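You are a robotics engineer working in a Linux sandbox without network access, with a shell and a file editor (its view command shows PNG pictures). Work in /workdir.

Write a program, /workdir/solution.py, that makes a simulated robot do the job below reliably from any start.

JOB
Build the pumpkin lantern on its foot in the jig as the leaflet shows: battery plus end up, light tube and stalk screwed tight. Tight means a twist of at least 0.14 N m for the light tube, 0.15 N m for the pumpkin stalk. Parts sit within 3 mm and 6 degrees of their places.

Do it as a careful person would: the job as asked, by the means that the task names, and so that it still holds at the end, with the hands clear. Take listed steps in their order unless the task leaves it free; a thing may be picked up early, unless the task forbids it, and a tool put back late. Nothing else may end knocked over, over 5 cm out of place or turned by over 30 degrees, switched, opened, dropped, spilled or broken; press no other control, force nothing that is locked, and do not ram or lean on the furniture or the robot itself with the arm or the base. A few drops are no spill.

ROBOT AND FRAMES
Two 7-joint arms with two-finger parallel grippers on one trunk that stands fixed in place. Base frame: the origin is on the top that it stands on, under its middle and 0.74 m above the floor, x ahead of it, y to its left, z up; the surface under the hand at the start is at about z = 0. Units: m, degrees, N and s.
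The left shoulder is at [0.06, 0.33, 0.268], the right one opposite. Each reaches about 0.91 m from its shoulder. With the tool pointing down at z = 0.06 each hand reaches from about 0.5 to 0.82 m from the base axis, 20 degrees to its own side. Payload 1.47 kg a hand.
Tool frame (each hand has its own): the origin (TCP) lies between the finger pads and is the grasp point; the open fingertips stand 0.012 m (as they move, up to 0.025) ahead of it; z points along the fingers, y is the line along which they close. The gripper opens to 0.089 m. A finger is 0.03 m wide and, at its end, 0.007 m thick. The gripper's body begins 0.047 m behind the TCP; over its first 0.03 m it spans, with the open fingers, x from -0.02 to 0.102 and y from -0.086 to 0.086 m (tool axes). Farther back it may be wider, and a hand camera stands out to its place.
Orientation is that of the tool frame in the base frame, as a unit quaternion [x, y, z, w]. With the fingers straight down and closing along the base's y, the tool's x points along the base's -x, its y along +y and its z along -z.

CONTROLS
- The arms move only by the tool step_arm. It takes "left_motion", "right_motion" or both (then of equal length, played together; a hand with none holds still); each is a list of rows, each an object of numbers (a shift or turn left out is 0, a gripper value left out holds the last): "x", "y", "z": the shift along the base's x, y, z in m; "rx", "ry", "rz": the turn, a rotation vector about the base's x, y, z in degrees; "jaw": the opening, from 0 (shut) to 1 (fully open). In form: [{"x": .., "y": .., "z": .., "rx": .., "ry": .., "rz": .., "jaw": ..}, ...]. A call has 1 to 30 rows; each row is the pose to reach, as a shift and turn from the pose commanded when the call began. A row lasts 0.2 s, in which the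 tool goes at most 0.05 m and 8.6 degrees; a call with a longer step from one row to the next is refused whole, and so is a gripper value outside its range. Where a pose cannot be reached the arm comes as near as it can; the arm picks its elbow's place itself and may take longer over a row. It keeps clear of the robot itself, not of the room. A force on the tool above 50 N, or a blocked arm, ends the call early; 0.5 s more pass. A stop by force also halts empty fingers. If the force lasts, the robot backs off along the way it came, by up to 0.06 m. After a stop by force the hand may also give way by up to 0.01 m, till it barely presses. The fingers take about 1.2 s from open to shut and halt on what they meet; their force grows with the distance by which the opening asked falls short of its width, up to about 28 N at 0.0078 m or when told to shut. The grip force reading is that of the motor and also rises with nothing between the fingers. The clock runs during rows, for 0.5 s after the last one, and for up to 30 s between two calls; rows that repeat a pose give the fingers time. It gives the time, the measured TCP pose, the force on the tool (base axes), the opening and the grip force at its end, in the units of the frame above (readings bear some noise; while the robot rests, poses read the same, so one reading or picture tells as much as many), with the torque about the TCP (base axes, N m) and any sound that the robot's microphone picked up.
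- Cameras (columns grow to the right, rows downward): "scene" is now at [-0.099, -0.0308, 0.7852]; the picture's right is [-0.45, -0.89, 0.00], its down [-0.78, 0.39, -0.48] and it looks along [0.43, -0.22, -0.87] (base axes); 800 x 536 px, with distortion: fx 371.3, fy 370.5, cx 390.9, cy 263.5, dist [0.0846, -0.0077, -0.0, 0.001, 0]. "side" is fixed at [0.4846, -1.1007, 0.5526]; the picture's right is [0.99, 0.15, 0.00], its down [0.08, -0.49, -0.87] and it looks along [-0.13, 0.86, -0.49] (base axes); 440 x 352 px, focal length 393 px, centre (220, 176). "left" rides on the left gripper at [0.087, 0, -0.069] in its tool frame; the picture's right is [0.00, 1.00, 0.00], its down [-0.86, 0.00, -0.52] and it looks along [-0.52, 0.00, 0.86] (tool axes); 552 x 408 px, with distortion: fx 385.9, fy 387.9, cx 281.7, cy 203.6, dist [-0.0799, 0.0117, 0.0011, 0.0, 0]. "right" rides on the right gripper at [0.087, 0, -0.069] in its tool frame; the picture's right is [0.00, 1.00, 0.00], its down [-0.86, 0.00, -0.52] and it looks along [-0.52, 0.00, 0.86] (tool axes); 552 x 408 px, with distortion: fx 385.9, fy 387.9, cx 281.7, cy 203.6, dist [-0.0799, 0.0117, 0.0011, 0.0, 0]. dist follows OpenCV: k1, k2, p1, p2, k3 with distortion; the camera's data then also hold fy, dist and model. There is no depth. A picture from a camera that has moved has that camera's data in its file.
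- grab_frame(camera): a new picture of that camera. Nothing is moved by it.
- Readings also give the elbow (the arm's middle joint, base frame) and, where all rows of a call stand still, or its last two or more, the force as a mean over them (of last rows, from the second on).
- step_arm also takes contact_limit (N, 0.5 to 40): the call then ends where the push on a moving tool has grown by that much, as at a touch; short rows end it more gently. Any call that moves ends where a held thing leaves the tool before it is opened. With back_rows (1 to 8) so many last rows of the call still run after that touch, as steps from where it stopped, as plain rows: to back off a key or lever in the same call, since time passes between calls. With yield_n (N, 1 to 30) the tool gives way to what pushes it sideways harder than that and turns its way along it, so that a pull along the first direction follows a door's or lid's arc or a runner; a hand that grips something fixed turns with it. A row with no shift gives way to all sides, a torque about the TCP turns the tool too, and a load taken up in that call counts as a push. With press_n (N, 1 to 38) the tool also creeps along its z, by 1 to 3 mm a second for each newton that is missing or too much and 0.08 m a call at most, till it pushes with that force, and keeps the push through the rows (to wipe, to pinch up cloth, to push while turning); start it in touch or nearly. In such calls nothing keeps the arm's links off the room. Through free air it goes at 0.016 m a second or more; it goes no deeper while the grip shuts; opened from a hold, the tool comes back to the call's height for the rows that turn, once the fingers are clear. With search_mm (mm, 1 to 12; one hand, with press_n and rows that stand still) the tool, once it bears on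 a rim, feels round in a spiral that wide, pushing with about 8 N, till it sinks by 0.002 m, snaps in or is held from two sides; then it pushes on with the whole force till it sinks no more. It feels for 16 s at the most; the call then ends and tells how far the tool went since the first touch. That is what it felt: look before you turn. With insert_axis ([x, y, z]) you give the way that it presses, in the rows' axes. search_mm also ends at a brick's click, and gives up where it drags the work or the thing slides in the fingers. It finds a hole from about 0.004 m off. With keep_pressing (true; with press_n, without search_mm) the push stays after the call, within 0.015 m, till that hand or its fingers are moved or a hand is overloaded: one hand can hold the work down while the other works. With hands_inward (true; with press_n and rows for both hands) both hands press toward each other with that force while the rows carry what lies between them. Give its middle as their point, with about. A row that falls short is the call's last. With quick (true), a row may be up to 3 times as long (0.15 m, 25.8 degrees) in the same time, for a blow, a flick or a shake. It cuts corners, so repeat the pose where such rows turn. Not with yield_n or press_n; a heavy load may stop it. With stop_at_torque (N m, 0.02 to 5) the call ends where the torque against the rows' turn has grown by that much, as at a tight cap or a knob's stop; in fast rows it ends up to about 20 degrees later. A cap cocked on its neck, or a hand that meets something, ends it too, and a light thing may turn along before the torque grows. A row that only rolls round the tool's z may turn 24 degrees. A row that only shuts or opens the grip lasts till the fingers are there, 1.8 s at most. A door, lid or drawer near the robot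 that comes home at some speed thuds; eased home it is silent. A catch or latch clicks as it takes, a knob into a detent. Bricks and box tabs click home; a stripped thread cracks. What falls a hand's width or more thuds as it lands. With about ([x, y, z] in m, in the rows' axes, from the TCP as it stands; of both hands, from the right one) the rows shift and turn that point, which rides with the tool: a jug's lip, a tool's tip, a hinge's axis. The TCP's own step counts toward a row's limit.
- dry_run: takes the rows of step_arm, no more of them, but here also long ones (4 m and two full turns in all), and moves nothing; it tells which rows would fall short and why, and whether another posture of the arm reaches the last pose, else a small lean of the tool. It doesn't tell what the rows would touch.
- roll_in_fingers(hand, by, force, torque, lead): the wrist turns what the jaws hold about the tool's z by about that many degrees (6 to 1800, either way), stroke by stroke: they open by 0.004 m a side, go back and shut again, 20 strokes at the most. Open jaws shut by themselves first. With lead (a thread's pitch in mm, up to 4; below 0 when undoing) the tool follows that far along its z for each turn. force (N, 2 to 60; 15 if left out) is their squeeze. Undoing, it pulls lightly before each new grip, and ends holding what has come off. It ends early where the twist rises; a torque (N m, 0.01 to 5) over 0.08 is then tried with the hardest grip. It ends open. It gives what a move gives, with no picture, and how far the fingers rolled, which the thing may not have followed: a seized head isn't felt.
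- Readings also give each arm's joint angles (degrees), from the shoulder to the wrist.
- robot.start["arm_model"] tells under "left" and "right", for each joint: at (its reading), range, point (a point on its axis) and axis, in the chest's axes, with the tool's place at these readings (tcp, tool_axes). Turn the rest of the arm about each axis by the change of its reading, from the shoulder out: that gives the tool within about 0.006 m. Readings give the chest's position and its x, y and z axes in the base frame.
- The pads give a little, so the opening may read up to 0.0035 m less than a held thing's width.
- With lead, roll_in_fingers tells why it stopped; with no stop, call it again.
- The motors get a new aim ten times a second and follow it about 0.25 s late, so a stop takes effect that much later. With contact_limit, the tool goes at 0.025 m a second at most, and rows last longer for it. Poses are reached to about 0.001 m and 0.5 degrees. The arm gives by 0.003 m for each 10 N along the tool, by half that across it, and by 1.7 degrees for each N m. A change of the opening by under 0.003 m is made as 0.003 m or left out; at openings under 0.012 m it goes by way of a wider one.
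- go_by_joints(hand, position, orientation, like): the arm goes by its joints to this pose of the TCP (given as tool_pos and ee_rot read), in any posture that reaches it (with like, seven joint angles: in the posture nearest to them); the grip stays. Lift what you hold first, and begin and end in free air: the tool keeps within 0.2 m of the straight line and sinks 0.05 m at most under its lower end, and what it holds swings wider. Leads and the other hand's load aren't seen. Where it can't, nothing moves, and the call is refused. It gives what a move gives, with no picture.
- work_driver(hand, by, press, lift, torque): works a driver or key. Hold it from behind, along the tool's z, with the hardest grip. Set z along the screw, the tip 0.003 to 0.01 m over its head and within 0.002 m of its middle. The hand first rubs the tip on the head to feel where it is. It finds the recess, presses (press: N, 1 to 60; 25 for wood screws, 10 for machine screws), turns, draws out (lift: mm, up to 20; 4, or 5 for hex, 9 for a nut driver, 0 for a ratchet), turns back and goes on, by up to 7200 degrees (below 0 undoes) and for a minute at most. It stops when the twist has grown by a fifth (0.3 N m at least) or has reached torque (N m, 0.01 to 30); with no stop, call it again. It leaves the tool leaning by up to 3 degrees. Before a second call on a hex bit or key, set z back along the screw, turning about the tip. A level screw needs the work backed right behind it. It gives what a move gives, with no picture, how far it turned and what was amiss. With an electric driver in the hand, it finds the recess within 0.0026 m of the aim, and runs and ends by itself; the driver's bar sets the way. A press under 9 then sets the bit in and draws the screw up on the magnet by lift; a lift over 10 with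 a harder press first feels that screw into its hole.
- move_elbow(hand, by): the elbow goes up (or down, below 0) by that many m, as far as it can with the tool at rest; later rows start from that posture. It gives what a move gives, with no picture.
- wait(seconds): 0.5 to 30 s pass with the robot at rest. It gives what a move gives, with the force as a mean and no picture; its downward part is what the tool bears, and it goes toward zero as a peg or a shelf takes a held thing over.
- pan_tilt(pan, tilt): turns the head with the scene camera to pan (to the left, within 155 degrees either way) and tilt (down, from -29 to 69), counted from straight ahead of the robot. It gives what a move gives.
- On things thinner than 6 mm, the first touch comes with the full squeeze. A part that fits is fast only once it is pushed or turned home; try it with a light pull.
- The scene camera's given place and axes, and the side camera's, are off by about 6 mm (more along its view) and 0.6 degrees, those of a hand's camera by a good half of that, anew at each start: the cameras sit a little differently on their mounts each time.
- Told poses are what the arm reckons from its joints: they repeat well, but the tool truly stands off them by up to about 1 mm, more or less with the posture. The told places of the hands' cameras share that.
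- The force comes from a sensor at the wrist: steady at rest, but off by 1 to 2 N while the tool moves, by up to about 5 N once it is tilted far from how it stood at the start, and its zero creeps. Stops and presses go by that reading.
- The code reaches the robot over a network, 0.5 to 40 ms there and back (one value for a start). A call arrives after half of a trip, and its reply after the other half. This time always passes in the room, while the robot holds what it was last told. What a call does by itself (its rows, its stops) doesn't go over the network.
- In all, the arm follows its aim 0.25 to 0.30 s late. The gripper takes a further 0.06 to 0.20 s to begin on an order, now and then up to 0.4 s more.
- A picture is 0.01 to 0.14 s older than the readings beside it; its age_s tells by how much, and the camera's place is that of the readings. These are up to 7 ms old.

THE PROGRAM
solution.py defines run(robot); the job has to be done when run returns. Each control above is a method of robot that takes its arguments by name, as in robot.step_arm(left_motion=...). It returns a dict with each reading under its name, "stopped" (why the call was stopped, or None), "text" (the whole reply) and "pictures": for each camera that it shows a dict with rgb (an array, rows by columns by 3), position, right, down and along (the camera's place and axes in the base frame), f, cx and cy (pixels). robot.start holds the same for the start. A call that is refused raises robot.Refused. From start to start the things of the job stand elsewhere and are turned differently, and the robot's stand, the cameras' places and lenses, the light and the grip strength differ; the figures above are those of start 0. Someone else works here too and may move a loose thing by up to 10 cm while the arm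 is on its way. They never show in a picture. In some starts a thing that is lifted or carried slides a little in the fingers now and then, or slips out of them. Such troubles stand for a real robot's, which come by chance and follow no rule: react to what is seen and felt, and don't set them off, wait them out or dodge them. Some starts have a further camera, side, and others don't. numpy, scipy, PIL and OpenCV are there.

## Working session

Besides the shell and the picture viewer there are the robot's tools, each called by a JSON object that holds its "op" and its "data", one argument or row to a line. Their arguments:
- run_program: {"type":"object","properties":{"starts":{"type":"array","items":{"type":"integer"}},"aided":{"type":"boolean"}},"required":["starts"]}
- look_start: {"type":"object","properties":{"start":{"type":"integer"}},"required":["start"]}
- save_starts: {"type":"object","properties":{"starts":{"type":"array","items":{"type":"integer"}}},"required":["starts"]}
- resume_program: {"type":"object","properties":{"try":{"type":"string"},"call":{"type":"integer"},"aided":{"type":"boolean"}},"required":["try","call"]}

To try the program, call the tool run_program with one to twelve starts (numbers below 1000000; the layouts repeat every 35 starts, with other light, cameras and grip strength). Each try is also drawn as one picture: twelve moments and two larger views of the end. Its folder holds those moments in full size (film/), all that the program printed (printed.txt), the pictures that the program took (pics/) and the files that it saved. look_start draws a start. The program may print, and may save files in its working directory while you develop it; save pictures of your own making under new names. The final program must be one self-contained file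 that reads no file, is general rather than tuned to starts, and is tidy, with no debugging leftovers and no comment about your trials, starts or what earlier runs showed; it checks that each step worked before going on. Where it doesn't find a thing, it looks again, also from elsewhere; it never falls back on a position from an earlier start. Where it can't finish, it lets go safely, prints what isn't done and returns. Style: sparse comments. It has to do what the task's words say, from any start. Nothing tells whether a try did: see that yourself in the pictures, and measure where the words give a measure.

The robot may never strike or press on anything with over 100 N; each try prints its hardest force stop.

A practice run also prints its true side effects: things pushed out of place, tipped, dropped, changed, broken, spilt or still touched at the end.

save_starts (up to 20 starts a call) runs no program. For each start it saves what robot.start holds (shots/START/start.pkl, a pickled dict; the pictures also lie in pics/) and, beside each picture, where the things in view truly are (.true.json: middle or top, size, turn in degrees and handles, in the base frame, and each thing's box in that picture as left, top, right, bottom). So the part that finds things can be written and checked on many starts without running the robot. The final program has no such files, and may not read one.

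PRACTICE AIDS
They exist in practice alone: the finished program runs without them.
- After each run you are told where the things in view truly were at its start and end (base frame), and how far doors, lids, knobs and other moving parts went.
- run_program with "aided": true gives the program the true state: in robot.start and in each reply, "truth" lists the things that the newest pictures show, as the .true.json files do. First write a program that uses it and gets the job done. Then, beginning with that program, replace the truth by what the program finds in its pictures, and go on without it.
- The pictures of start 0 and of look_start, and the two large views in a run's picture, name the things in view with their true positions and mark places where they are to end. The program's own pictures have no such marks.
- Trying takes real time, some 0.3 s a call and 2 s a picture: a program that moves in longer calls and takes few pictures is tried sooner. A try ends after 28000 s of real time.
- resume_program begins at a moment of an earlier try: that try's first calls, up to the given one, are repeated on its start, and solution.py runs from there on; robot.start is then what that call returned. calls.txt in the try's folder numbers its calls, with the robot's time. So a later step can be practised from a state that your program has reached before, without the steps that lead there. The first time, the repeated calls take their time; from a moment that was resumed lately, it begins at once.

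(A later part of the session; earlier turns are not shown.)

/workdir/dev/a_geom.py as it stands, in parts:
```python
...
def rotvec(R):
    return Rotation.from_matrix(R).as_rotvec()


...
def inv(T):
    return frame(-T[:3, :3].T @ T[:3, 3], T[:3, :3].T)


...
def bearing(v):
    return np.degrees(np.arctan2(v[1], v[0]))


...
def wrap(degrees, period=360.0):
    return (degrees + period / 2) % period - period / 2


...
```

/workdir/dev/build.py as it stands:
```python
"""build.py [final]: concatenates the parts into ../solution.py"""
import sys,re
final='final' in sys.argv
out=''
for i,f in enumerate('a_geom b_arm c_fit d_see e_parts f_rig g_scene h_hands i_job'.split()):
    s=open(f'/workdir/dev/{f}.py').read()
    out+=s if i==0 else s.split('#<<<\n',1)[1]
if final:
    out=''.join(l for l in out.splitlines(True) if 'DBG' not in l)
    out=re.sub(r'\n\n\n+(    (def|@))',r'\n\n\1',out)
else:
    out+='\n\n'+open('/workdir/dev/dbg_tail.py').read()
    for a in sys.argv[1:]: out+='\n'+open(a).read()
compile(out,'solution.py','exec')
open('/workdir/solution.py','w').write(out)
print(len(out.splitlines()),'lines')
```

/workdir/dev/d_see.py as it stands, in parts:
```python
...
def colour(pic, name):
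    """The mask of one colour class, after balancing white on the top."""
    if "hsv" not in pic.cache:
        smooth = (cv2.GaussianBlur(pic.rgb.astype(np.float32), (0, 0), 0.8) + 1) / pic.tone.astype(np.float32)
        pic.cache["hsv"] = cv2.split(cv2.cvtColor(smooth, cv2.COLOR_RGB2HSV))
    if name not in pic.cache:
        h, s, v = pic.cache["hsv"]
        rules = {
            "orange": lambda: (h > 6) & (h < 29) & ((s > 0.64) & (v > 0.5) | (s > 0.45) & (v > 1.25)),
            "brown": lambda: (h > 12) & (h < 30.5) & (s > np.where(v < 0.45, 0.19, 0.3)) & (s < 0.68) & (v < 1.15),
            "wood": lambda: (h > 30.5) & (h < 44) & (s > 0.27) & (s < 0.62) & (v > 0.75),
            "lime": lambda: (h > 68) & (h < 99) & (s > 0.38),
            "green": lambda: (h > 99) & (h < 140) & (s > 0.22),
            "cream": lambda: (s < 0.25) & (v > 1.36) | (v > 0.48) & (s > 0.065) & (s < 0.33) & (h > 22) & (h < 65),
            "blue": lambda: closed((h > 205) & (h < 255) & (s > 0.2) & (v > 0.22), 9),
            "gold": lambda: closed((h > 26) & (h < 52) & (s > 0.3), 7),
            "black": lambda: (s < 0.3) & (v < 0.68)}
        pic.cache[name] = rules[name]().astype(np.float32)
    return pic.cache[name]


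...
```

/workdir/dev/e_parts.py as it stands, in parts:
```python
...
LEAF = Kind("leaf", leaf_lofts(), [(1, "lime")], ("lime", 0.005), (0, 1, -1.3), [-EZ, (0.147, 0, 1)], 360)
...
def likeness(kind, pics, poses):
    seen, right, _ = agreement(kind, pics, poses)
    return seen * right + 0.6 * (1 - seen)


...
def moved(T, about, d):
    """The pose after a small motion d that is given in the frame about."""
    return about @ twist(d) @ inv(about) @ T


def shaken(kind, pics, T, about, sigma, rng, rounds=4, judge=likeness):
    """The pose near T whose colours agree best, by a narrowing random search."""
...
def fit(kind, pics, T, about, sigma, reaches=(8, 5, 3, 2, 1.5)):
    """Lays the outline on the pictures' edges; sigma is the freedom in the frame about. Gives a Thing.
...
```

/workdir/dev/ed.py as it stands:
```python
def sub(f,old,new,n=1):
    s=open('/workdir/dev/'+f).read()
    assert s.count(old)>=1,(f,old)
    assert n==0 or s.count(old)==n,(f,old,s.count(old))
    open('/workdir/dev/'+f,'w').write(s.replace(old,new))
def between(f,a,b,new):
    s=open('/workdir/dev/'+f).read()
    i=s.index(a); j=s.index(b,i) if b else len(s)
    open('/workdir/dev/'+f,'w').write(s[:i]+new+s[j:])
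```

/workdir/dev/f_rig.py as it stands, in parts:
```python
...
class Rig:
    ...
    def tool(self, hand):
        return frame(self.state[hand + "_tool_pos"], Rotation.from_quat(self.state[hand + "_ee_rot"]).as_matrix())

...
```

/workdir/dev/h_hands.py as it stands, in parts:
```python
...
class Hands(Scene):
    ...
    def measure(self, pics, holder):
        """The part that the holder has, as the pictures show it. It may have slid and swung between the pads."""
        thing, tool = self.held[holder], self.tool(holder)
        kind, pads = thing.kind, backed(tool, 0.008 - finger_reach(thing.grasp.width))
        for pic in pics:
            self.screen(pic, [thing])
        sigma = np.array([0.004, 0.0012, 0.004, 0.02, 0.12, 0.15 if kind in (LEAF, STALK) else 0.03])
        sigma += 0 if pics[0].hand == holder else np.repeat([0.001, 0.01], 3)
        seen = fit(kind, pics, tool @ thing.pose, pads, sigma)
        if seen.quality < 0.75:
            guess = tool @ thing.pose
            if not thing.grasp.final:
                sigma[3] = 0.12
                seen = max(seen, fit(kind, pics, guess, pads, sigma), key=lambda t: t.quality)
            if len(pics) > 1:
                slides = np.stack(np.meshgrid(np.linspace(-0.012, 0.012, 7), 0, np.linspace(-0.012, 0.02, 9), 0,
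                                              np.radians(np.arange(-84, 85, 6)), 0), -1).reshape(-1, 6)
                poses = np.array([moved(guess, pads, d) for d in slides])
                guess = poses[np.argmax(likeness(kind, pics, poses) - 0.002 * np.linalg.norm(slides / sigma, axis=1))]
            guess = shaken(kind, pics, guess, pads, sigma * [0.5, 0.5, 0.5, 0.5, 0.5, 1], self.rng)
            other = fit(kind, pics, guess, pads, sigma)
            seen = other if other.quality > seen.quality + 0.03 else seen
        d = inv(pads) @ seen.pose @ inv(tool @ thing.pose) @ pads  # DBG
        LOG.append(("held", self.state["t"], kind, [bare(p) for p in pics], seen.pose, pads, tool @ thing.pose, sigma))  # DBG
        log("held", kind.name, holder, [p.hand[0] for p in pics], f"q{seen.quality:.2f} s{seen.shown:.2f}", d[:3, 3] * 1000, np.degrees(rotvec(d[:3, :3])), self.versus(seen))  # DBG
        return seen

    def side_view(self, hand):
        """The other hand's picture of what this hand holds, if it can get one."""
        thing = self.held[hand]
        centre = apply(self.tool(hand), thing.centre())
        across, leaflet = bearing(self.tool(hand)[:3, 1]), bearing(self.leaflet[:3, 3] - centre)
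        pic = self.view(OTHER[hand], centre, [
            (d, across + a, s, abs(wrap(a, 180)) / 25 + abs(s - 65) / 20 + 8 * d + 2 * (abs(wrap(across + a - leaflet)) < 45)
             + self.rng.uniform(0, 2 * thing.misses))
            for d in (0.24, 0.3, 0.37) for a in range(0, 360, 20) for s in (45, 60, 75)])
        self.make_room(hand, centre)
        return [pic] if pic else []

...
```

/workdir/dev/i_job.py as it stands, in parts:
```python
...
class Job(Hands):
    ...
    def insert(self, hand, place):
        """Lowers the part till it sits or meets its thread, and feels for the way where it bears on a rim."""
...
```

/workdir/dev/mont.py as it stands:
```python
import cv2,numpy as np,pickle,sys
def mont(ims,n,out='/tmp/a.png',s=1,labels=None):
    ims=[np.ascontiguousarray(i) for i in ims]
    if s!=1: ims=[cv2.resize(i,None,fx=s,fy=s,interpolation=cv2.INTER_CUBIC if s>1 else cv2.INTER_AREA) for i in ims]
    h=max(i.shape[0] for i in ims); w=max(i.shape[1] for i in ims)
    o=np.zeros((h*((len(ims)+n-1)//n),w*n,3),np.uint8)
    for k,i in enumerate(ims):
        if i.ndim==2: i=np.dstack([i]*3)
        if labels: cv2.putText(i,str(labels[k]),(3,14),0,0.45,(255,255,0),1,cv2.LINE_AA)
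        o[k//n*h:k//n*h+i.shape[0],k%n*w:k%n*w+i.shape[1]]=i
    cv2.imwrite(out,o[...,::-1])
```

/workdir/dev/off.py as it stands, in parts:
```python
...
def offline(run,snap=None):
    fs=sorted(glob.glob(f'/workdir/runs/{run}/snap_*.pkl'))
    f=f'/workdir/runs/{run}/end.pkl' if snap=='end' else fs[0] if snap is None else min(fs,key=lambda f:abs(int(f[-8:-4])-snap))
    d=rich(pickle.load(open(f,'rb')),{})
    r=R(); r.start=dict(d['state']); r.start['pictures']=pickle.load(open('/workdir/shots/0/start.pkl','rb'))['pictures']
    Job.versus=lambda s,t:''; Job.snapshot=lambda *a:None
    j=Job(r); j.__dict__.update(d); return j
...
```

View /tmp/a.png

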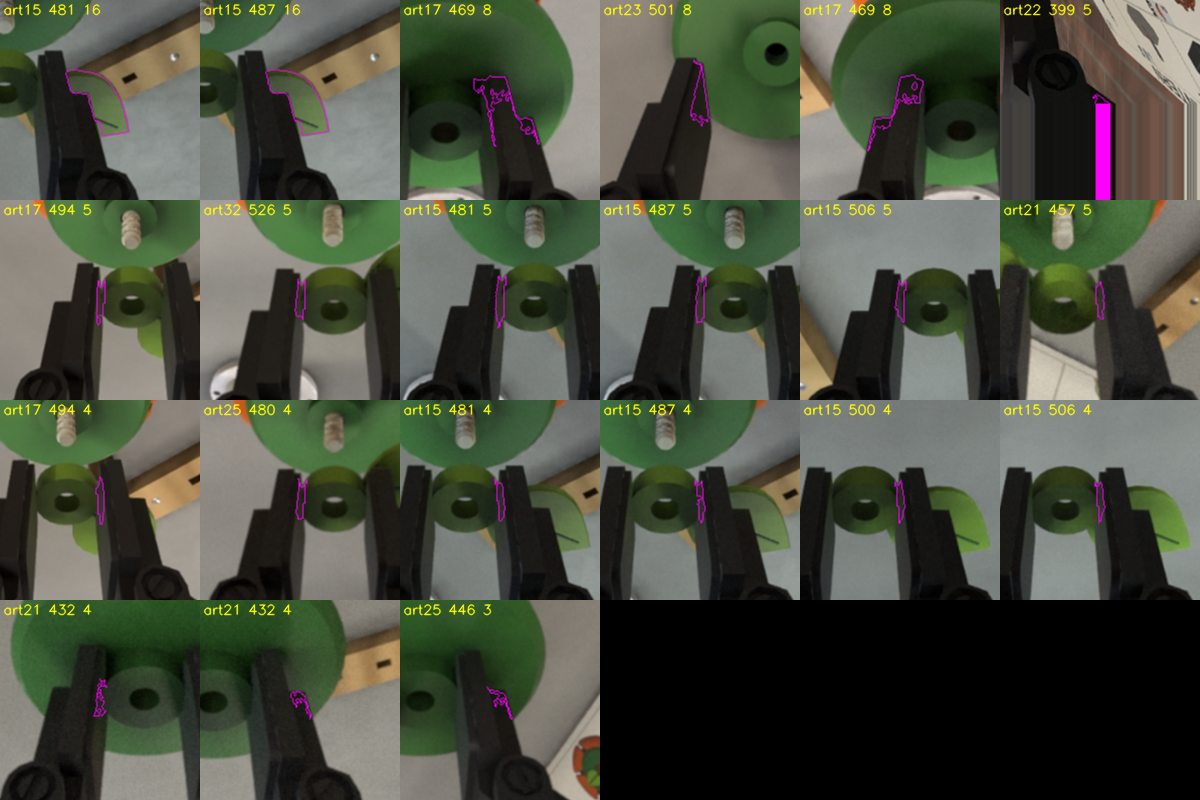

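```bash
cd /workdir/dev; python3 - <<'E'
from ed import *
sub('d_see.py','''(h > 68) & (h < 99) & (s > 0.38),''','''(h > 68) & (h < 99) & (s > np.where(v < 0.27, 0.38, 0.2)),''')
sub('h_hands.py','''        across, leaflet = bearing(self.tool(hand)[:3, 1]), bearing(self.leaflet[:3, 3] - centre)
''','''        across, leaflet = bearing(self.tool(hand)[:3, 1]), bearing(self.leaflet[:3, 3] - centre)
        aside = 70 * (thing.kind is LEAF)
''')
sub('h_hands.py','''abs(wrap(a, 180)) / 25 + abs(s - 65)''','''abs(abs(wrap(a, 180)) - aside) / 25 + abs(s - 65)''')
E
cat > /tmp/t1.py <<'E'
import sys; sys.path.insert(0,'/workdir/dev')
from off import *
for s in (756,774):
  j=offline('044_start15',s)
  for tag,t,kind,pics,T,pads,guess,sigma in j.LOG[-4:]:
    if tag=='held':
        seen=fit(kind,pics,guess,pads,sigma); print(t,kind.name,len(pics),round(seen.quality,2),(seen.pose-guess)[:3,3]*1000)
E
python3 /tmp/t1.py; cut -c1-200 ../runs/044_start23/log.txt | grep -v "forces\|tighten\|] grip" | grep -B12 -A22 "TROUBLE add" | head -70
```

```text
715.5 crown 1 0.73 [ 0.36  0.   -0.34]
748.3 leaf 1 0.68 [-0.39  0.77 -1.12]
755.5 leaf 2 0.64 [-0.51  0.61 -1.07]
757.9 leaf 1 0.61 [-0.31  0.97 -0.84]
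764.5 leaf 2 0.7 [0.64 3.49 1.88]
766.9 leaf 1 0.62 [-0.2   0.91 -0.86]
773.7 leaf 2 0.59 [-0.18  1.13 -0.76]
[523] pick lobe left q0.90 d1.0 a1.1 tilt11 w0.012 False [0.66 0.25 0.02] [15. 15.] | err [-0.87  0.93  1.17] tilt 101/79
[544] held lobe left ['r', 'l'] q0.82 s0.84 [0.36 0.53 1.72] [ 0.15 -0.31  0.59] | err [-0.34 -0.17 -1.39] tilt 21/160
[561] held lobe right ['r'] q0.89 s0.73 [ 0.   -1.11  0.73] [ 0.03 -0.77  0.04] | err [-1.61 -0.08 -0.94] tilt 1/179
[568] down right [-1.11 -0.52 14.15] F [-0.1 -0.2  1.1] M [-0.04  0.    0.  ] 0.012 True []
[570] down right [-1.66 -0.41 13.32] F [ 0.  -0.1  0. ] M [ 0.01 -0.01  0.  ] 0.012 True []
[572] down right [ 0.83  1.22 13.91] F [0.2 0.4 0.8] M [ 0.01 -0.02  0.  ] 0.012 True []
[574] down right [-0.73 -0.25 13.96] F [ 0.3 -0.1  0.9] M [0.02 0.   0.  ] 0.012 True []
[577] down right [ 1.43 -0.89 13.54] F [ 0.3 -0.3  0.8] M [-0.01  0.    0.  ] 0.012 True []
[579] down right [-0.56  2.45 13.26] F [ 0.1 -0.2  1.1] M [ 0.   -0.03  0.  ] 0.012 True []
[581] down right [-1.31 -2.77 12.65] F [0.2 0.  0.5] M [-0.04  0.    0.  ] 0.012 True []
[584] down right [2.81 1.27 5.65] F [0.3 0.  0.5] M [ 0.03 -0.03 -0.01] 0.012 True []
[585] down right [1.47 0.99 4.91] F [ 0.2 -0.1  0.7] M [-0.03  0.03  0.  ] 0.012 True []
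[585] TROUBLE add the lobe does not go into its place | insert:2172 < add:2386
[588] === add ['lobe'] 5
[590] held lobe right ['r'] q0.76 s0.61 [0.39 0.06 1.4 ] [ -0.84 -13.61  -0.29] | err [-1.72 -0.86 -3.3 ] tilt 14/167
[598] held lobe right ['r', 'l'] q0.38 s0.81 [-1.7   0.81  8.65] [ -0.45 -14.33   0.22] | err [ -3.5   -3.03 -10.43] tilt 14/167
[598] TROUBLE add the lobe is not seen in the right hand | examine:1866 < bring:2137 < add:2385
[598] === add ['lobe'] 5
[600] held lobe right ['r'] q0.75 s0.57 [ 0.96  0.18 -1.28] [ -0.66 -13.12  -0.21] | err [-1.18 -0.35 -0.88] tilt 13/167
[605] held lobe right ['r', 'l'] q0.40 s0.83 [0.13 0.16 7.21] [ -0.57 -15.09  -0.35] | err [-2.96 -1.98 -8.67] tilt 15/167
[605] TROUBLE add the lobe is not seen in the right hand | examine:1866 < bring:2137 < add:2385
[605] === add ['lobe'] 5
[619] held lobe right ['l', 'r'] q0.64 s0.82 [ 2.56  0.67 -2.02] [ -0.31 -13.79  -0.32] | err [-0.26  0.17  0.51] tilt 76/104
[619] TROUBLE add the lobe has slid in the right hand | hand_over:1929 < fetch:2080 < add:2382
[619] === add ['lobe'] 5
[625] held lobe right ['l', 'r'] q0.86 s0.79 [0.07 0.16 0.29] [ 0.25 -0.44  0.13] | err [-0.14  0.01 -0.17] tilt 82/97
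[641] held lobe left ['l'] q0.84 s0.76 [-0.71  0.21  1.19] [-0.44 -0.47  0.17] | err [ 0.38  1.08 -2.01] tilt 179/1
[650] down left [0.53 0.98 0.91] F [ 0.1 -0.1  0.7] M [ 0.06 -0.02  0.01] 0.012 True []
[652] === add ['lobe'] 5
[662] pick lobe left q0.91 d0.8 a0.9 tilt11 w0.012 False [0.53 0.38 0.02] [11.07 15.  ] | err [-0.69  1.5   1.3 ] tilt 101/79
[677] held lobe left ['r', 'l'] q0.85 s0.86 [0.24 0.68 1.34] [ 0.1  -0.61  0.22] | err [-1.09  0.32 -1.6 ] tilt 134/46
[693] held lobe right ['r'] q0.89 s0.76 [-0.43 -1.25 -0.01] [0.17 0.12 0.46] | err [-2.14  0.36 -0.57] tilt 180/0
[702] down right [-1.23 -0.07  0.02] F [0.5 0.4 0.5] M [ 0.06 -0.02  0.  ] 0.012 True []
[704] === add ['lobe'] 4
[717] pick lobe left q0.75 d1.6 a1.2 tilt29 w0.012 False [0.22 0.26 0.02] [15. 15.] | err [-0.81  0.9   1.28] tilt 101/101
[736] held lobe left ['r', 'l'] q0.75 s0.69 [0.41 0.19 2.27] [ 0.29 -0.85  1.65] | err [-0.89 -0.46 -1.03] tilt 64/64
[751] held lobe right ['r'] q0.91 s0.77 [-1.75 -0.8   2.97] [-0.1   3.83 -0.  ] | err [-1.21  1.18 -0.75] tilt 4/4
[760] down right [-0.77 -0.67 -0.6 ] F [0.4 0.7 0.8] M [ 0.09 -0.06  0.  ] 0.012 True []
[766] yaws [(' leaf', 36.0), (' tube', -19.0), (' foot', -136.0)] -136.9
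[766] review [('lobe', 0.63), ('lobe', 0.93), ('lobe', 0.89), ('lobe', 0.83), ('lobe', 0.91), ('battery', 1.0), ('lobe', 0.68)]
[766] === add ['crown'] 3
[778] pick crown left q0.69 d1.0 a0.0 tilt20 w0.026 True [0.79 0.39 0.01] [15. 15.] | err [-1.81  0.51  0.21] tilt 0/0
[789] held crown left ['l'] q0.94 s0.66 [ 0.01 -1.48  0.5 ] [-0.12  0.3  -0.02] | err [-1.84  0.63 -0.5 ] tilt 0/0
[794] down left [-0.07 -0.53 -1.04] F [-0.9  0.   0.9] M [0.03 0.04 0.02] 0.0239 True []
[800] yaws [(' leaf', 36.0), (' tube', -19.0), (' foot', -136.0)] -137.2
[800] review [('lobe', 0.98), ('lobe', 1.0), ('lobe', 0.96), ('lobe', 0.92), ('lobe', 0.91), ('lobe', 1.0), ('battery', 1.0), ('crown', 0.99)]
```

```bash
cd /workdir/dev; python3 off.py 044_start23 605 5 >/dev/null
```

```text
(no output)
```

View /tmp/a.png

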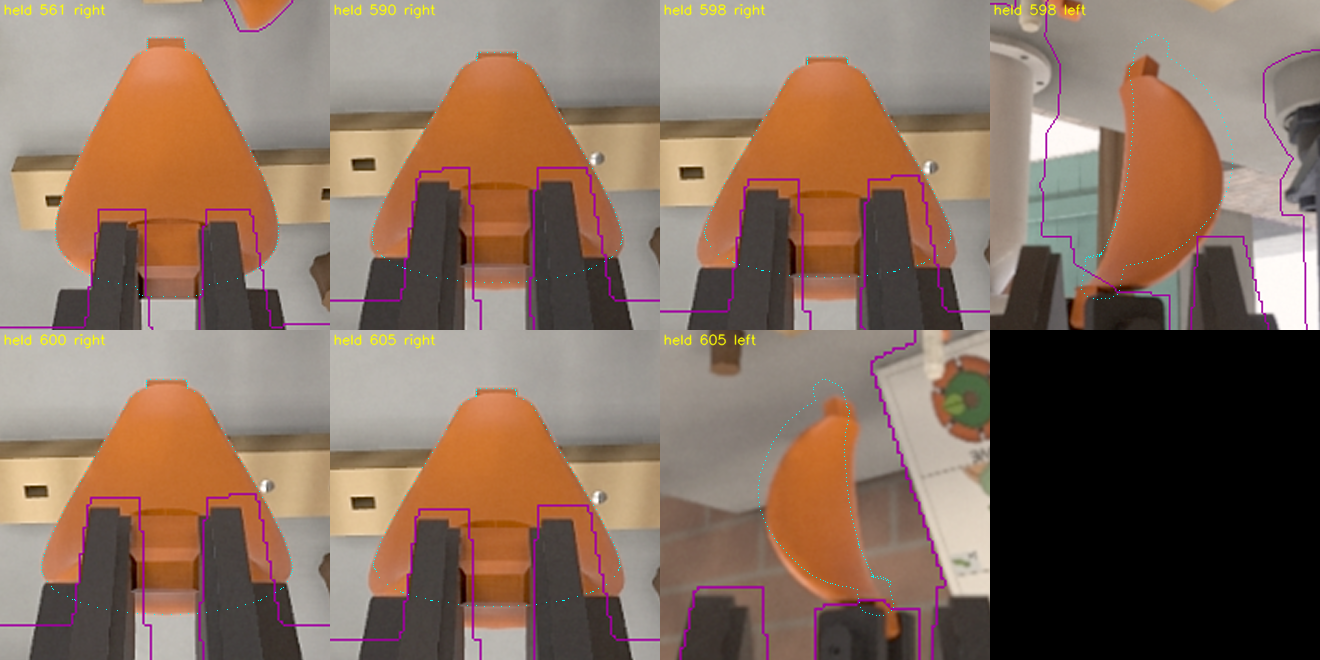

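```bash
cd /workdir/dev; cat > /tmp/t1.py <<'E'
import sys; sys.path.insert(0,'/workdir/dev')
from off import *
j=offline('044_start23',605)
rng=np.random.default_rng(0)
for tag,t,kind,pics,T,pads,guess,sigma in j.LOG[-5:]:
    if tag=='held' and len(pics)>1:
        def show(n,s):
            d = inv(pads) @ s.pose @ inv(guess) @ pads
            print(t,n,round(s.quality,2),d[:3,3]*1000,np.degrees(rotvec(d[:3,:3])))
        show('plain',fit(kind,pics,guess,pads,sigma))
        slides = np.stack(np.meshgrid(np.linspace(-0.012, 0.012, 7), 0, np.linspace(-0.012, 0.02, 9), 0,
                                              np.radians(np.arange(-84, 85, 6)), 0), -1).reshape(-1, 6)
        poses = np.array([moved(guess, pads, d) for d in slides])
        for judge in (likeness,support):
            sc=judge(kind, pics, poses); i=np.argmax(sc - 0.002 * np.linalg.norm(slides / sigma, axis=1)); print(judge.__name__,slides[i],sc[i])
            g = shaken(kind, pics, poses[i], pads, sigma * [0.5, 0.5, 0.5, 0.5, 0.5, 1], rng, judge=judge)
            show(judge.__name__,fit(kind,pics,g,pads,sigma))
        for p in pics:
            g = shaken(kind, [p], guess, pads, sigma * [0.5, 0.5, 0.5, 0.5, 0.5, 1], rng)
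            s=fit(kind,[p],g,pads,sigma); show('single',s); show('seeded',fit(kind,pics,s.pose,pads,sigma))
E
python3 /tmp/t1.py
```

```text
597.8 plain 0.07 [ 0.32  0.4  -0.05] [-0.4  -3.39 -0.13]
likeness [-0.    0.    0.01  0.   -0.21  0.  ] 0.8303290161087156
597.8 likeness 0.38 [-1.94  0.87  8.79] [ -0.42 -14.21   0.24]
support [-0.01  0.    0.01  0.   -0.1   0.  ] 0.40990384922132994
597.8 support 0.39 [-1.43  0.55  3.95] [ -0.55 -13.1    0.07]
597.8 single 0.76 [ 0.82  0.15 -1.15] [ -0.68 -13.08  -0.22]
597.8 seeded 0.76 [ 1.66  0.03 -1.53] [ -0.75 -13.49  -0.36]
597.8 single 0.76 [ 3.63 -0.2  -2.05] [ -0.35 -14.54  -1.37]
597.8 seeded 0.74 [ 1.97  0.05 -1.71] [ -0.71 -13.62  -0.45]
605.3 plain 0.17 [ 1.27 -0.43 -0.3 ] [ 0.27 -6.11 -0.52]
likeness [ 0.    0.    0.01  0.   -0.31  0.  ] 0.8167572808700647
605.3 likeness 0.39 [0.18 0.13 7.13] [ -0.59 -15.1   -0.36]
support [-0.01  0.    0.02  0.   -0.1   0.  ] 0.3893811608576755
605.3 support 0.19 [-11.68   0.64  12.16] [-0.15 -3.42 -1.96]
605.3 single 0.72 [0.41 0.24 1.35] [ -0.63 -13.58  -0.01]
605.3 seeded 0.77 [ 1.53  0.23 -1.68] [ -0.58 -13.41  -0.15]
605.3 single 0.84 [ 1.88  0.51 -2.29] [ -1.41 -13.44   0.61]
605.3 seeded 0.77 [ 1.62  0.29 -1.8 ] [ -0.57 -13.42  -0.06]
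```

```bash
cd /workdir/dev; python3 - <<'E'
from ed import *
sub('h_hands.py','''            if len(pics) > 1:
                slides = np.stack(np.meshgrid(np.linspace(-0.012, 0.012, 7), 0, np.linspace(-0.012, 0.02, 9), 0,
                                              np.radians(np.arange(-84, 85, 6)), 0), -1).reshape(-1, 6)
                poses = np.array([moved(guess, pads, d) for d in slides])
                guess = poses[np.argmax(likeness(kind, pics, poses) - 0.002 * np.linalg.norm(slides / sigma, axis=1))]
            guess = shaken(kind, pics, guess, pads, sigma * [0.5, 0.5, 0.5, 0.5, 0.5, 1], self.rng)
            other = fit(kind, pics, guess, pads, sigma)
            seen = other if other.quality > seen.quality + 0.03 else seen
''','''            starts = [([pic], guess) for pic in pics]
            if len(pics) > 1:
                slides = np.stack(np.meshgrid(np.linspace(-0.012, 0.012, 7), 0, np.linspace(-0.012, 0.02, 9), 0,
                                              np.radians(np.arange(-84, 85, 6)), 0), -1).reshape(-1, 6)
                poses = np.array([moved(guess, pads, d) for d in slides])
                starts.insert(0, (pics, poses[np.argmax(likeness(kind, pics, poses) - 0.002 * np.linalg.norm(slides / sigma, axis=1))]))
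            for some, T in starts:
                if seen.quality < 0.75:
                    other = fit(kind, some, shaken(kind, some, T, pads, sigma * [0.5, 0.5, 0.5, 0.5, 0.5, 1], self.rng), pads, sigma)
                    other = other if some == pics else fit(kind, pics, other.pose, pads, sigma)
                    seen = other if other.quality > seen.quality + (0.03 if some == pics else 0.1) else seen
''')
E
python3 build.py
```

```text
2496 lines
```

{"op": "run_program", "data": {
  "starts": [35,36,37,40,41,42,43,45],
  "aided": true
}}

```text
start 35: the program ran to its end; ended at 1028 s after 543 calls; force stops 0; side effects: none; picture: runs/046_start35/film.png
truly, at the start (base frame, m): battery middle [0.228, 0.014, 0.025], turned -60.0 degrees; pumpkin lobe middle [0.181, -0.192, 0.019], turned -117.0 degrees; pumpkin lobe middle [0.262, -0.363, 0.019], turned 27.0 degrees; pumpkin lobe middle [0.389, -0.054, 0.019], turned 11.0 degrees; pumpkin lobe middle [0.422, -0.305, 0.019], turned 82.0 degrees; pumpkin lobe middle [0.486, -0.251, 0.019], turned 116.0 degrees; pumpkin lobe middle [0.548, -0.093, 0.019], turned 54.0 degrees; pumpkin crown middle [0.166, 0.066, 0.012], turned 125.0 degrees; pumpkin leaf middle [0.605, -0.524, 0.004], turned -19.0 degrees; light tube middle [0.578, -0.358, 0.016], turned -61.0 degrees; pumpkin stalk middle [0.782, -0.235, 0.016], turned -160.0 degrees; lantern leaflet middle [0.628, 0.026, 0.133], turned -49.0 degrees; lantern foot middle [0.375, -0.191, 0.016], turned -45.0 degrees
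truly, at the end (base frame, m): battery middle [0.375, -0.191, 0.029], turned -125.0 degrees; pumpkin lobe middle [0.406, -0.225, 0.06], turned -46.0 degrees; pumpkin lobe middle [0.33, -0.201, 0.06], turned -167.0 degrees; pumpkin lobe middle [0.419, -0.18, 0.06], turned 14.0 degrees; pumpkin lobe middle [0.388, -0.147, 0.06], turned 73.0 degrees; pumpkin lobe middle [0.343, -0.157, 0.06], turned 133.0 degrees; pumpkin lobe middle [0.361, -0.235, 0.06], turned -107.0 degrees; pumpkin crown middle [0.374, -0.191, 0.119], turned 102.0 degrees; pumpkin leaf middle [0.389, -0.205, 0.135], turned -46.0 degrees; light tube middle [0.375, -0.191, 0.085], turned -165.0 degrees; pumpkin stalk middle [0.375, -0.191, 0.155], turned -135.0 degrees; lantern leaflet middle [0.628, 0.026, 0.133], turned -49.0 degrees
add: the battery slipped out of the left hand
add: the lobe has slid in the right hand
The lantern is built.

start 36: the program ran to its end; ended at 1066 s after 563 calls; force stops 0; side effects: none; picture: runs/046_start36/film.png
truly, at the start (base frame, m): battery middle [0.41, 0.295, 0.025], turned 83.0 degrees; pumpkin lobe middle [0.22, 0.332, 0.019], turned 64.0 degrees; pumpkin lobe middle [0.508, 0.486, 0.019], turned 125.0 degrees; pumpkin lobe middle [0.767, 0.247, 0.019], turned -150.0 degrees; pumpkin lobe middle [0.257, 0.223, 0.019], turned 59.0 degrees; pumpkin lobe middle [0.295, -0.004, 0.037], turned 22.0 degrees; pumpkin lobe middle [0.424, 0.078, 0.019], turned -101.0 degrees; pumpkin crown middle [0.619, 0.386, 0.012], turned -176.0 degrees; pumpkin leaf middle [0.264, 0.102, 0.004], turned 137.0 degrees; light tube middle [0.358, 0.029, 0.016], turned -142.0 degrees; pumpkin stalk middle [0.182, -0.15, 0.016], turned -5.0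 degrees; lantern leaflet middle [0.602, -0.052, 0.133], turned -134.0 degrees; lantern foot middle [0.375, 0.191, 0.016], turned -135.0 degrees
truly, at the end (base frame, m): battery middle [0.375, 0.191, 0.029], turned 60.0 degrees; pumpkin lobe middle [0.419, 0.177, 0.06], turned -17.0 degrees; pumpkin lobe middle [0.385, 0.146, 0.06], turned -77.0 degrees; pumpkin lobe middle [0.341, 0.159, 0.06], turned -137.0 degrees; pumpkin lobe middle [0.364, 0.236, 0.06], turned 103.0 degrees; pumpkin lobe middle [0.331, 0.204, 0.06], turned 163.0 degrees; pumpkin lobe middle [0.408, 0.222, 0.06], turned 43.0 degrees; pumpkin crown middle [0.374, 0.19, 0.119], turned 127.0 degrees; pumpkin leaf middle [0.36, 0.176, 0.135], turned -137.0 degrees; light tube middle [0.375, 0.191, 0.085], turned -134.0 degrees; pumpkin stalk middle [0.375, 0.191, 0.155], turned -28.0 degrees; lantern leaflet middle [0.602, -0.052, 0.133], turned -134.0 degrees
add: the stalk is not where it was
The lantern is built.

start 37: the program ran to its end; ended at 1045 s after 572 calls; force stops 0; side effects: none; picture: runs/046_start37/film.png
truly, at the start (base frame, m): battery middle [0.083, -0.005, 0.025], turned -147.0 degrees; pumpkin lobe middle [0.189, 0.031, 0.019], turned 28.0 degrees; pumpkin lobe middle [0.404, 0.162, 0.019], turned 20.0 degrees; pumpkin lobe middle [0.173, -0.104, 0.019], turned 30.0 degrees; pumpkin lobe middle [0.285, -0.406, 0.019], turned -105.0 degrees; pumpkin lobe middle [0.327, -0.199, 0.019], turned -63.0 degrees; pumpkin lobe middle [0.24, -0.206, 0.019], turned -175.0 degrees; pumpkin crown middle [0.298, 0.274, 0.012], turned -93.0 degrees; pumpkin leaf middle [0.386, -0.368, 0.004], turned -136.0 degrees; light tube middle [0.178,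 -0.391, 0.016], turned 0.0 degrees; pumpkin stalk middle [0.416, -0.224, 0.016], turned 43.0 degrees; lantern foot middle [0.33, -0.1, 0.016], turned -90.0 degrees; lantern leaflet middle [0.609, -0.138, 0.133], turned -92.0 degrees
truly, at the end (base frame, m): battery middle [0.33, -0.1, 0.029], turned -142.0 degrees; pumpkin lobe middle [0.29, -0.122, 0.06], turned -152.0 degrees; pumpkin lobe middle [0.369, -0.125, 0.06], turned -32.0 degrees; pumpkin lobe middle [0.332, -0.054, 0.06], turned 88.0 degrees; pumpkin lobe middle [0.291, -0.076, 0.06], turned 148.0 degrees; pumpkin lobe middle [0.371, -0.078, 0.06], turned 28.0 degrees; pumpkin lobe middle [0.329, -0.146, 0.06], turned -92.0 degrees; pumpkin crown middle [0.33, -0.1, 0.119], turned 175.0 degrees; pumpkin leaf middle [0.33, -0.12, 0.135], turned -91.0 degrees; light tube middle [0.33, -0.1, 0.085], turned 120.0 degrees; pumpkin stalk middle [0.33, -0.1, 0.155], turned 4.0 degrees; lantern foot middle [0.33, -0.1, 0.016], turned -92.0 degrees; lantern leaflet middle [0.609, -0.138, 0.133], turned -92.0 degrees
examine: the light tube slipped out of the right hand
add: 'NoneType' object has no attribute 'pose'
add: the lobe slipped out of the right hand
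add: the lobe is not seen in the right hand
The lantern is built.

start 40: the program ran to its end; ended at 938 s after 494 calls; force stops 0; side effects: none; picture: runs/046_start40/film.png
truly, at the start (base frame, m): battery middle [0.375, -0.058, 0.025], turned -169.0 degrees; pumpkin lobe middle [0.204, 0.12, 0.019], turned -123.0 degrees; pumpkin lobe middle [0.215, -0.213, 0.019], turned 136.0 degrees; pumpkin lobe middle [0.27, 0.059, 0.019], turned -35.0 degrees; pumpkin lobe middle [0.727, -0.429, 0.019], turned 40.0 degrees; pumpkin lobe middle [0.443, -0.288, 0.019], turned -91.0 degrees; pumpkin lobe middle [0.322, -0.409, 0.019], turned 135.0 degrees; pumpkin crown middle [0.055, -0.116, 0.012], turned -169.0 degrees; pumpkin leaf middle [0.559, -0.152, 0.004], turned -140.0 degrees; light tube middle [0.205, -0.303, 0.016], turned 68.0 degrees; pumpkin stalk middle [0.458, -0.074, 0.016], turned 86.0 degrees; lantern leaflet middle [0.634, 0.002, 0.133], turned -42.0 degrees; lantern foot middle [0.375, -0.191, 0.016], turned -45.0 degrees
truly, at the end (base frame, m): battery middle [0.375, -0.191, 0.029], turned -177.0 degrees; pumpkin lobe middle [0.33, -0.201, 0.06], turned -167.0 degrees; pumpkin lobe middle [0.42, -0.18, 0.06], turned 13.0 degrees; pumpkin lobe middle [0.343, -0.157, 0.06], turned 133.0 degrees; pumpkin lobe middle [0.361, -0.235, 0.061], turned -107.0 degrees; pumpkin lobe middle [0.388, -0.146, 0.06], turned 73.0 degrees; pumpkin lobe middle [0.406, -0.224, 0.06], turned -47.0 degrees; pumpkin crown middle [0.375, -0.19, 0.119], turned -161.0 degrees; pumpkin leaf middle [0.389, -0.205, 0.135], turned -46.0 degrees; light tube middle [0.375, -0.191, 0.085], turned 128.0 degrees; pumpkin stalk middle [0.375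, -0.191, 0.155], turned 28.0 degrees
The lantern is built.

start 41: the program ran to its end; ended at 930 s after 497 calls; force stops 0; side effects: none; picture: runs/046_start41/film.png
truly, at the start (base frame, m): battery middle [0.349, -0.062, 0.025], turned -6.0 degrees; pumpkin lobe middle [0.075, -0.078, 0.019], turned 60.0 degrees; pumpkin lobe middle [0.16, -0.183, 0.019], turned 107.0 degrees; pumpkin lobe middle [0.316, 0.01, 0.037], turned 138.0 degrees; pumpkin lobe middle [0.233, -0.273, 0.019], turned -138.0 degrees; pumpkin lobe middle [0.559, -0.189, 0.019], turned -141.0 degrees; pumpkin lobe middle [0.599, -0.526, 0.019], turned -140.0 degrees; pumpkin crown middle [0.205, 0.165, 0.012], turned 137.0 degrees; pumpkin leaf middle [0.543, -0.424, 0.004], turned -20.0 degrees; light tube middle [0.397, -0.344, 0.016], turned -50.0 degrees; pumpkin stalk middle [0.707, -0.406, 0.016], turned -151.0 degrees; lantern leaflet middle [0.555, 0.095, 0.133], turned -49.0 degrees; lantern foot middle [0.375, -0.191, 0.016], turned -45.0 degrees
truly, at the end (base frame, m): battery middle [0.374, -0.191, 0.029], turned -41.0 degrees; pumpkin lobe middle [0.361, -0.235, 0.06], turned -106.0 degrees; pumpkin lobe middle [0.406, -0.224, 0.06], turned -46.0 degrees; pumpkin lobe middle [0.343, -0.157, 0.06], turned 134.0 degrees; pumpkin lobe middle [0.388, -0.146, 0.06], turned 73.0 degrees; pumpkin lobe middle [0.42, -0.18, 0.06], turned 13.0 degrees; pumpkin lobe middle [0.33, -0.201, 0.06], turned -166.0 degrees; pumpkin crown middle [0.375, -0.19, 0.119], turned 121.0 degrees; pumpkin leaf middle [0.39, -0.205, 0.135], turned -46.0 degrees; light tube middle [0.375, -0.191, 0.085], turned 43.0 degrees; pumpkin stalk middle [0.375, -0.191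, 0.155], turned -123.0 degrees; lantern leaflet middle [0.555, 0.095, 0.133], turned -49.0 degrees
The lantern is built.

start 42: the program ran to its end; ended at 1193 s after 665 calls; force stops 0; side effects: none; picture: runs/046_start42/film.png
truly, at the start (base frame, m): battery middle [0.437, 0.063, 0.025], turned -143.0 degrees; pumpkin lobe middle [0.168, 0.191, 0.019], turned -20.0 degrees; pumpkin lobe middle [0.229, 0.237, 0.019], turned 25.0 degrees; pumpkin lobe middle [0.509, 0.436, 0.019], turned -167.0 degrees; pumpkin lobe middle [0.044, 0.121, 0.019], turned -75.0 degrees; pumpkin lobe middle [0.326, -0.028, 0.019], turned -53.0 degrees; pumpkin lobe middle [0.367, 0.196, 0.019], turned 34.0 degrees; pumpkin crown middle [0.69, 0.325, 0.012], turned -64.0 degrees; pumpkin leaf middle [0.039, -0.147, 0.004], turned 68.0 degrees; light tube middle [0.261, 0.001, 0.016], turned -163.0 degrees; pumpkin stalk middle [0.103, -0.051, 0.016], turned 25.0 degrees; lantern leaflet middle [0.6, -0.043, 0.133], turned -132.0 degrees; lantern foot middle [0.304, 0.12, 0.016], turned -135.0 degrees
truly, at the end (base frame, m): battery middle [0.305, 0.12, 0.029], turned -121.0 degrees; pumpkin lobe middle [0.271, 0.089, 0.06], turned -136.0 degrees; pumpkin lobe middle [0.315, 0.076, 0.06], turned -76.0 degrees; pumpkin lobe middle [0.26, 0.134, 0.06], turned 164.0 degrees; pumpkin lobe middle [0.294, 0.166, 0.06], turned 103.0 degrees; pumpkin lobe middle [0.338, 0.152, 0.06], turned 43.0 degrees; pumpkin lobe middle [0.348, 0.107, 0.06], turned -17.0 degrees; pumpkin crown middle [0.304, 0.121, 0.119], turned -165.0 degrees; pumpkin leaf middle [0.29, 0.106, 0.135], turned -137.0 degrees; light tube middle [0.304, 0.12, 0.085], turned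 -6.0 degrees; pumpkin stalk middle [0.304, 0.12, 0.155], turned -5.0 degrees
add: the light tube slipped out of the left hand
add: the light tube is not where it was
add: the lobe slipped out of the left hand
add: the lobe slipped out of the right hand
The lantern is built.

start 43: the program ran to its end; ended at 957 s after 508 calls; force stops 0; side effects: none; picture: runs/046_start43/film.png
truly, at the start (base frame, m): battery middle [0.286, 0.245, 0.025], turned -129.0 degrees; pumpkin lobe middle [0.487, 0.132, 0.019], turned -127.0 degrees; pumpkin lobe middle [0.661, 0.306, 0.019], turned 63.0 degrees; pumpkin lobe middle [0.407, 0.461, 0.019], turned 78.0 degrees; pumpkin lobe middle [0.094, 0.118, 0.019], turned 20.0 degrees; pumpkin lobe middle [0.242, 0.074, 0.037], turned 23.0 degrees; pumpkin lobe middle [0.109, -0.136, 0.019], turned 45.0 degrees; pumpkin crown middle [0.737, 0.472, 0.012], turned 80.0 degrees; pumpkin leaf middle [0.31, -0.19, 0.004], turned 157.0 degrees; light tube middle [0.202, 0.256, 0.016], turned 52.0 degrees; pumpkin stalk middle [0.196, 0.171, 0.016], turned -69.0 degrees; lantern leaflet middle [0.672, 0.033, 0.133], turned -133.0 degrees; lantern foot middle [0.375, 0.191, 0.016], turned -135.0 degrees
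truly, at the end (base frame, m): battery middle [0.375, 0.191, 0.029], turned -127.0 degrees; pumpkin lobe middle [0.385, 0.146, 0.06], turned -77.0 degrees; pumpkin lobe middle [0.331, 0.204, 0.06], turned 163.0 degrees; pumpkin lobe middle [0.419, 0.178, 0.06], turned -17.0 degrees; pumpkin lobe middle [0.364, 0.236, 0.06], turned 103.0 degrees; pumpkin lobe middle [0.341, 0.159, 0.06], turned -137.0 degrees; pumpkin lobe middle [0.408, 0.223, 0.06], turned 43.0 degrees; pumpkin crown middle [0.375, 0.191, 0.119], turned -11.0 degrees; pumpkin leaf middle [0.36, 0.177, 0.135], turned -137.0 degrees; light tube middle [0.375, 0.191, 0.085], turned 121.0 degrees; pumpkin stalk middle [0.375, 0.191, 0.155], turned -119.0 degrees
The lantern is built.

start 45: the program ran to its end; ended at 974 s after 493 calls; force stops 0; side effects: none; picture: runs/046_start45/film.png
truly, at the start (base frame, m): battery middle [0.525, 0.162, 0.025], turned 149.0 degrees; pumpkin lobe middle [0.277, 0.412, 0.019], turned 8.0 degrees; pumpkin lobe middle [0.394, 0.288, 0.019], turned 91.0 degrees; pumpkin lobe middle [0.587, 0.181, 0.019], turned -19.0 degrees; pumpkin lobe middle [0.291, 0.096, 0.019], turned 179.0 degrees; pumpkin lobe middle [0.223, 0.274, 0.019], turned -76.0 degrees; pumpkin lobe middle [0.267, 0.13, 0.025], turned 104.0 degrees; pumpkin crown middle [0.715, 0.303, 0.012], turned -1.0 degrees; pumpkin leaf middle [0.125, -0.098, 0.004], turned 98.0 degrees; light tube middle [0.093, 0.07, 0.016], turned 54.0 degrees; pumpkin stalk middle [0.27, -0.07, 0.016], turned -129.0 degrees; lantern leaflet middle [0.571, -0.06, 0.133], turned -134.0 degrees; lantern foot middle [0.375, 0.191, 0.016], turned -135.0 degrees
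truly, at the end (base frame, m): battery middle [0.375, 0.191, 0.029], turned 172.0 degrees; pumpkin lobe middle [0.385, 0.145, 0.06], turned -77.0 degrees; pumpkin lobe middle [0.42, 0.177, 0.06], turned -17.0 degrees; pumpkin lobe middle [0.34, 0.159, 0.06], turned -137.0 degrees; pumpkin lobe middle [0.291, 0.096, 0.019], turned 179.0 degrees; pumpkin lobe middle [0.409, 0.223, 0.06], turned 43.0 degrees; pumpkin lobe middle [0.267, 0.13, 0.025], turned 104.0 degrees; pumpkin crown middle [0.715, 0.303, 0.012], turned -1.0 degrees; pumpkin leaf middle [0.125, -0.098, 0.004], turned 98.0 degrees; light tube middle [0.375, 0.191, 0.085], turned -130.0 degrees; pumpkin stalk middle [0.27, -0.07, 0.016], turned -129.0 degrees; lantern leaflet middle [0.571, -0.06, 0.133], turned -134.0 degrees
add: the lobe slipped out of the right hand
add: no way was found to grip the lobe
add: no way was found to grip the lobe
add: no way was found to grip the lobe
add: no way was found to grip the lobe
add: no way was found to grip the lobe
add: no way was found to grip the lobe
add: no way was found to grip the lobe
add: no way was found to grip the lobe
add: no way was found to grip the lobe
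add: no way was found to grip the lobe
add: no way was found to grip the lobe
add: no way was found to grip the lobe
add: no way was found to grip the lobe
add: no way was found to grip the lobe
add: no way was found to grip the lobe
add: no way was found to grip the lobe
add: no way was found to grip the lobe
add: no way was found to grip the lobe
add: no way was found to grip the lobe
add: no way was found to grip the lobe
Not done: the lobe is not on; the crown is not on; the leaf is not on; the stalk is not on; the leaf is not set straight
```

```bash
cd /workdir/dev; cut -c1-200 ../runs/046_start45/log.txt | grep -v "forces\|tighten\|] grip" | awk '/=== add \[.lobe/{p=1} p' | head -90; python3 off.py 046_start45 end 0 2>/dev/null| tail -12; ls ../runs/046_start45/pics | tail -5
```

```text
[318] === add ['lobe'] 9
[331] pick lobe left q0.83 d1.0 a0.5 tilt9 w0.012 False [0.39 0.29 0.02] [15. 15.] | err [ 0.39 -0.75  1.3 ] tilt 101/79
[351] held lobe left ['r', 'l'] q0.88 s0.92 [-2.55 -1.16  2.3 ] [-0.24 -1.79  0.21] | err [ 1.67 -0.61 -1.16] tilt 57/123
[366] held lobe right ['r'] q0.67 s0.76 [0.32 0.16 1.48] [ 0.24 -0.01 -0.29] | err [ 1.47 -0.6  -1.31] tilt 0/179
[374] down right [-0.49  0.78 -1.22] F [0.6 0.3 1.1] M [-0.06  0.11  0.02] 0.0119 True []
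[377] === add ['lobe'] 8
[389] pick lobe right q0.84 d0.5 a0.5 tilt9 w0.012 False [0.23 0.27 0.02] [15. 15.] | err [1.93 0.24 1.23] tilt 101/79
[401] stopped go_by_joints stopped (right hand): the held thing left the tool; the commanded pose is now the measured one
[401] TROUBLE add the lobe slipped out of the right hand | call:1074 < follow:1186 < travel:1171 < hand_over:1918 < fetch:2084 < add:2386
[402] === add ['lobe'] 8
[405] look_for lobe [ 0.36 -0.06  0.01] 1 [(array([ 0.28, -0.27,  0.02]), np.float64(0.9)), (array([0.59, 0.18, 0.02]), np.float64(0.91)), (array([0.28, 0.41, 0.02]), np.float64(0.98)), (array([0.27, 
[416] pick lobe left q0.90 d0.6 a0.4 tilt9 w0.012 False [0.28 0.41 0.02] [15. 15.] | err [ 0.24 -0.72  1.3 ] tilt 101/79
[433] held lobe left ['r', 'l'] q0.60 s0.73 [0.72 0.62 1.69] [-0.34  0.3   0.36] | err [ 1.29 -0.85 -1.2 ] tilt 55/125
[437] held lobe left ['r', 'l'] q0.60 s0.72 [1.2  0.97 2.31] [-0.14 -0.66  0.56] | err [ 1.34 -0.51 -1.05] tilt 54/125
[452] held lobe right ['r'] q0.85 s0.75 [0.17 1.14 1.13] [ 0.03  0.23 -0.1 ] | err [ 1.42 -0.59 -1.67] tilt 0/179
[460] down right [-1.17  0.67 -0.57] F [0.3 0.6 0.1] M [0.07 0.02 0.02] 0.0119 True []
[463] === add ['lobe'] 8
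[476] pick lobe left q0.87 d0.6 a0.9 tilt1 w0.012 False [0.59 0.18 0.02] [15. 15.] | err [ 0.38 -1.35  0.69] tilt 101/79
[491] held lobe left ['r', 'l'] q0.82 s0.88 [-1.39 -1.1   3.13] [ 0.06  0.55 -0.47] | err [ 1.21 -0.81 -1.61] tilt 142/39
[506] held lobe right ['r'] q0.62 s0.78 [1.59 1.26 0.88] [ 0.41  1.04 -0.2 ] | err [ 1.63 -0.61 -2.48] tilt 179/1
[518] held lobe right ['r', 'l'] q0.78 s0.78 [2.63 1.45 0.31] [0.4  0.57 0.24] | err [ 1.37 -0.4  -1.85] tilt 179/1
[527] down right [-2.35  0.29  0.67] F [0.8 1.3 0.8] M [0.09 0.01 0.03] 0.0119 True []
[529] === add ['lobe'] 7
[554] pick lobe left q0.86 d1.6 a0.4 tilt10 w0.012 False [ 0.28 -0.27  0.02] [15. 15.] | err [ 0.47 -1.16  0.63] tilt 100/101
[582] held lobe left ['r', 'l'] q0.60 s0.89 [-0.58 -1.07  2.26] [ 0.41  0.51 -0.24] | err [ 1.11 -0.16 -0.27] tilt 70/71
[586] held lobe left ['r', 'l'] q0.71 s0.89 [-0.34 -1.59  1.22] [-0.02  0.16 -0.4 ] | err [ 1.6  -0.09  0.42] tilt 70/71
[603] held lobe right ['r'] q0.89 s0.75 [-1.37 -0.43  2.31] [0.72 0.62 0.05] | err [ 1.85 -0.16 -2.29] tilt 1/1
[611] down right [ 0.88  0.25 -1.37] F [0.8 0.8 0.7] M [ 0.08 -0.02  0.02] 0.0119 True []
[614] === add ['lobe'] 6
[629] TROUBLE add no way was found to grip the lobe | pick:1799 < fetch:2080 < add:2386
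[629] === add ['lobe'] 6
[641] TROUBLE add no way was found to grip the lobe | pick:1799 < fetch:2080 < add:2386
[641] === add ['lobe'] 6
[654] TROUBLE add no way was found to grip the lobe | pick:1799 < fetch:2080 < add:2386
[654] === add ['lobe'] 6
[671] TROUBLE add no way was found to grip the lobe | pick:1799 < fetch:2080 < add:2386
[671] === add ['lobe'] 6
[690] TROUBLE add no way was found to grip the lobe | pick:1799 < fetch:2080 < add:2386
[690] === add ['lobe'] 6
[707] TROUBLE add no way was found to grip the lobe | pick:1799 < fetch:2080 < add:2386
[707] === add ['lobe'] 6
[725] TROUBLE add no way was found to grip the lobe | pick:1799 < fetch:2080 < add:2386
[725] === add ['lobe'] 6
[743] TROUBLE add no way was found to grip the lobe | pick:1799 < fetch:2080 < add:2386
[743] === add ['lobe'] 6
[763] TROUBLE add no way was found to grip the lobe | pick:1799 < fetch:2080 < add:2386
[763] === add ['lobe'] 6
[779] TROUBLE add no way was found to grip the lobe | pick:1799 < fetch:2080 < add:2386
[779] === add ['lobe'] 6
[795] TROUBLE add no way was found to grip the lobe | pick:1799 < fetch:2080 < add:2386
[795] === add ['lobe'] 6
[809] TROUBLE add no way was found to grip the lobe | pick:1799 < fetch:2080 < add:2386
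[809] === add ['lobe'] 6
[829] TROUBLE add no way was found to grip the lobe | pick:1799 < fetch:2080 < add:2386
[829] === add ['lobe'] 6
[847] TROUBLE add no way was found to grip the lobe | pick:1799 < fetch:2080 < add:2386
[847] === add ['lobe'] 6
[867] TROUBLE add no way was found to grip the lobe | pick:1799 < fetch:2080 < add:2386
[867] === add ['lobe'] 6
[885] TROUBLE add no way was found to grip the lobe | pick:1799 < fetch:2080 < add:2386
[885] === add ['lobe'] 6
[907] TROUBLE add no way was found to grip the lobe | pick:1799 < fetch:2080 < add:2386
[907] === add ['lobe'] 6
[926] TROUBLE add no way was found to grip the lobe | pick:1799 < fetch:2080 < add:2386
[926] === add ['lobe'] 6
[946] TROUBLE add no way was found to grip the lobe | pick:1799 < fetch:2080 < add:2386
[946] === add ['lobe'] 6
[964] TROUBLE add no way was found to grip the lobe | pick:1799 < fetch:2080 < add:2386
[974] cpu 284.154071685 wall 2094.089185476303 1189.715167760849 MB 305
[974] TROUBLE run None | 
533_left.png
536_left.json
536_left.png
539_left.json
539_left.png
```

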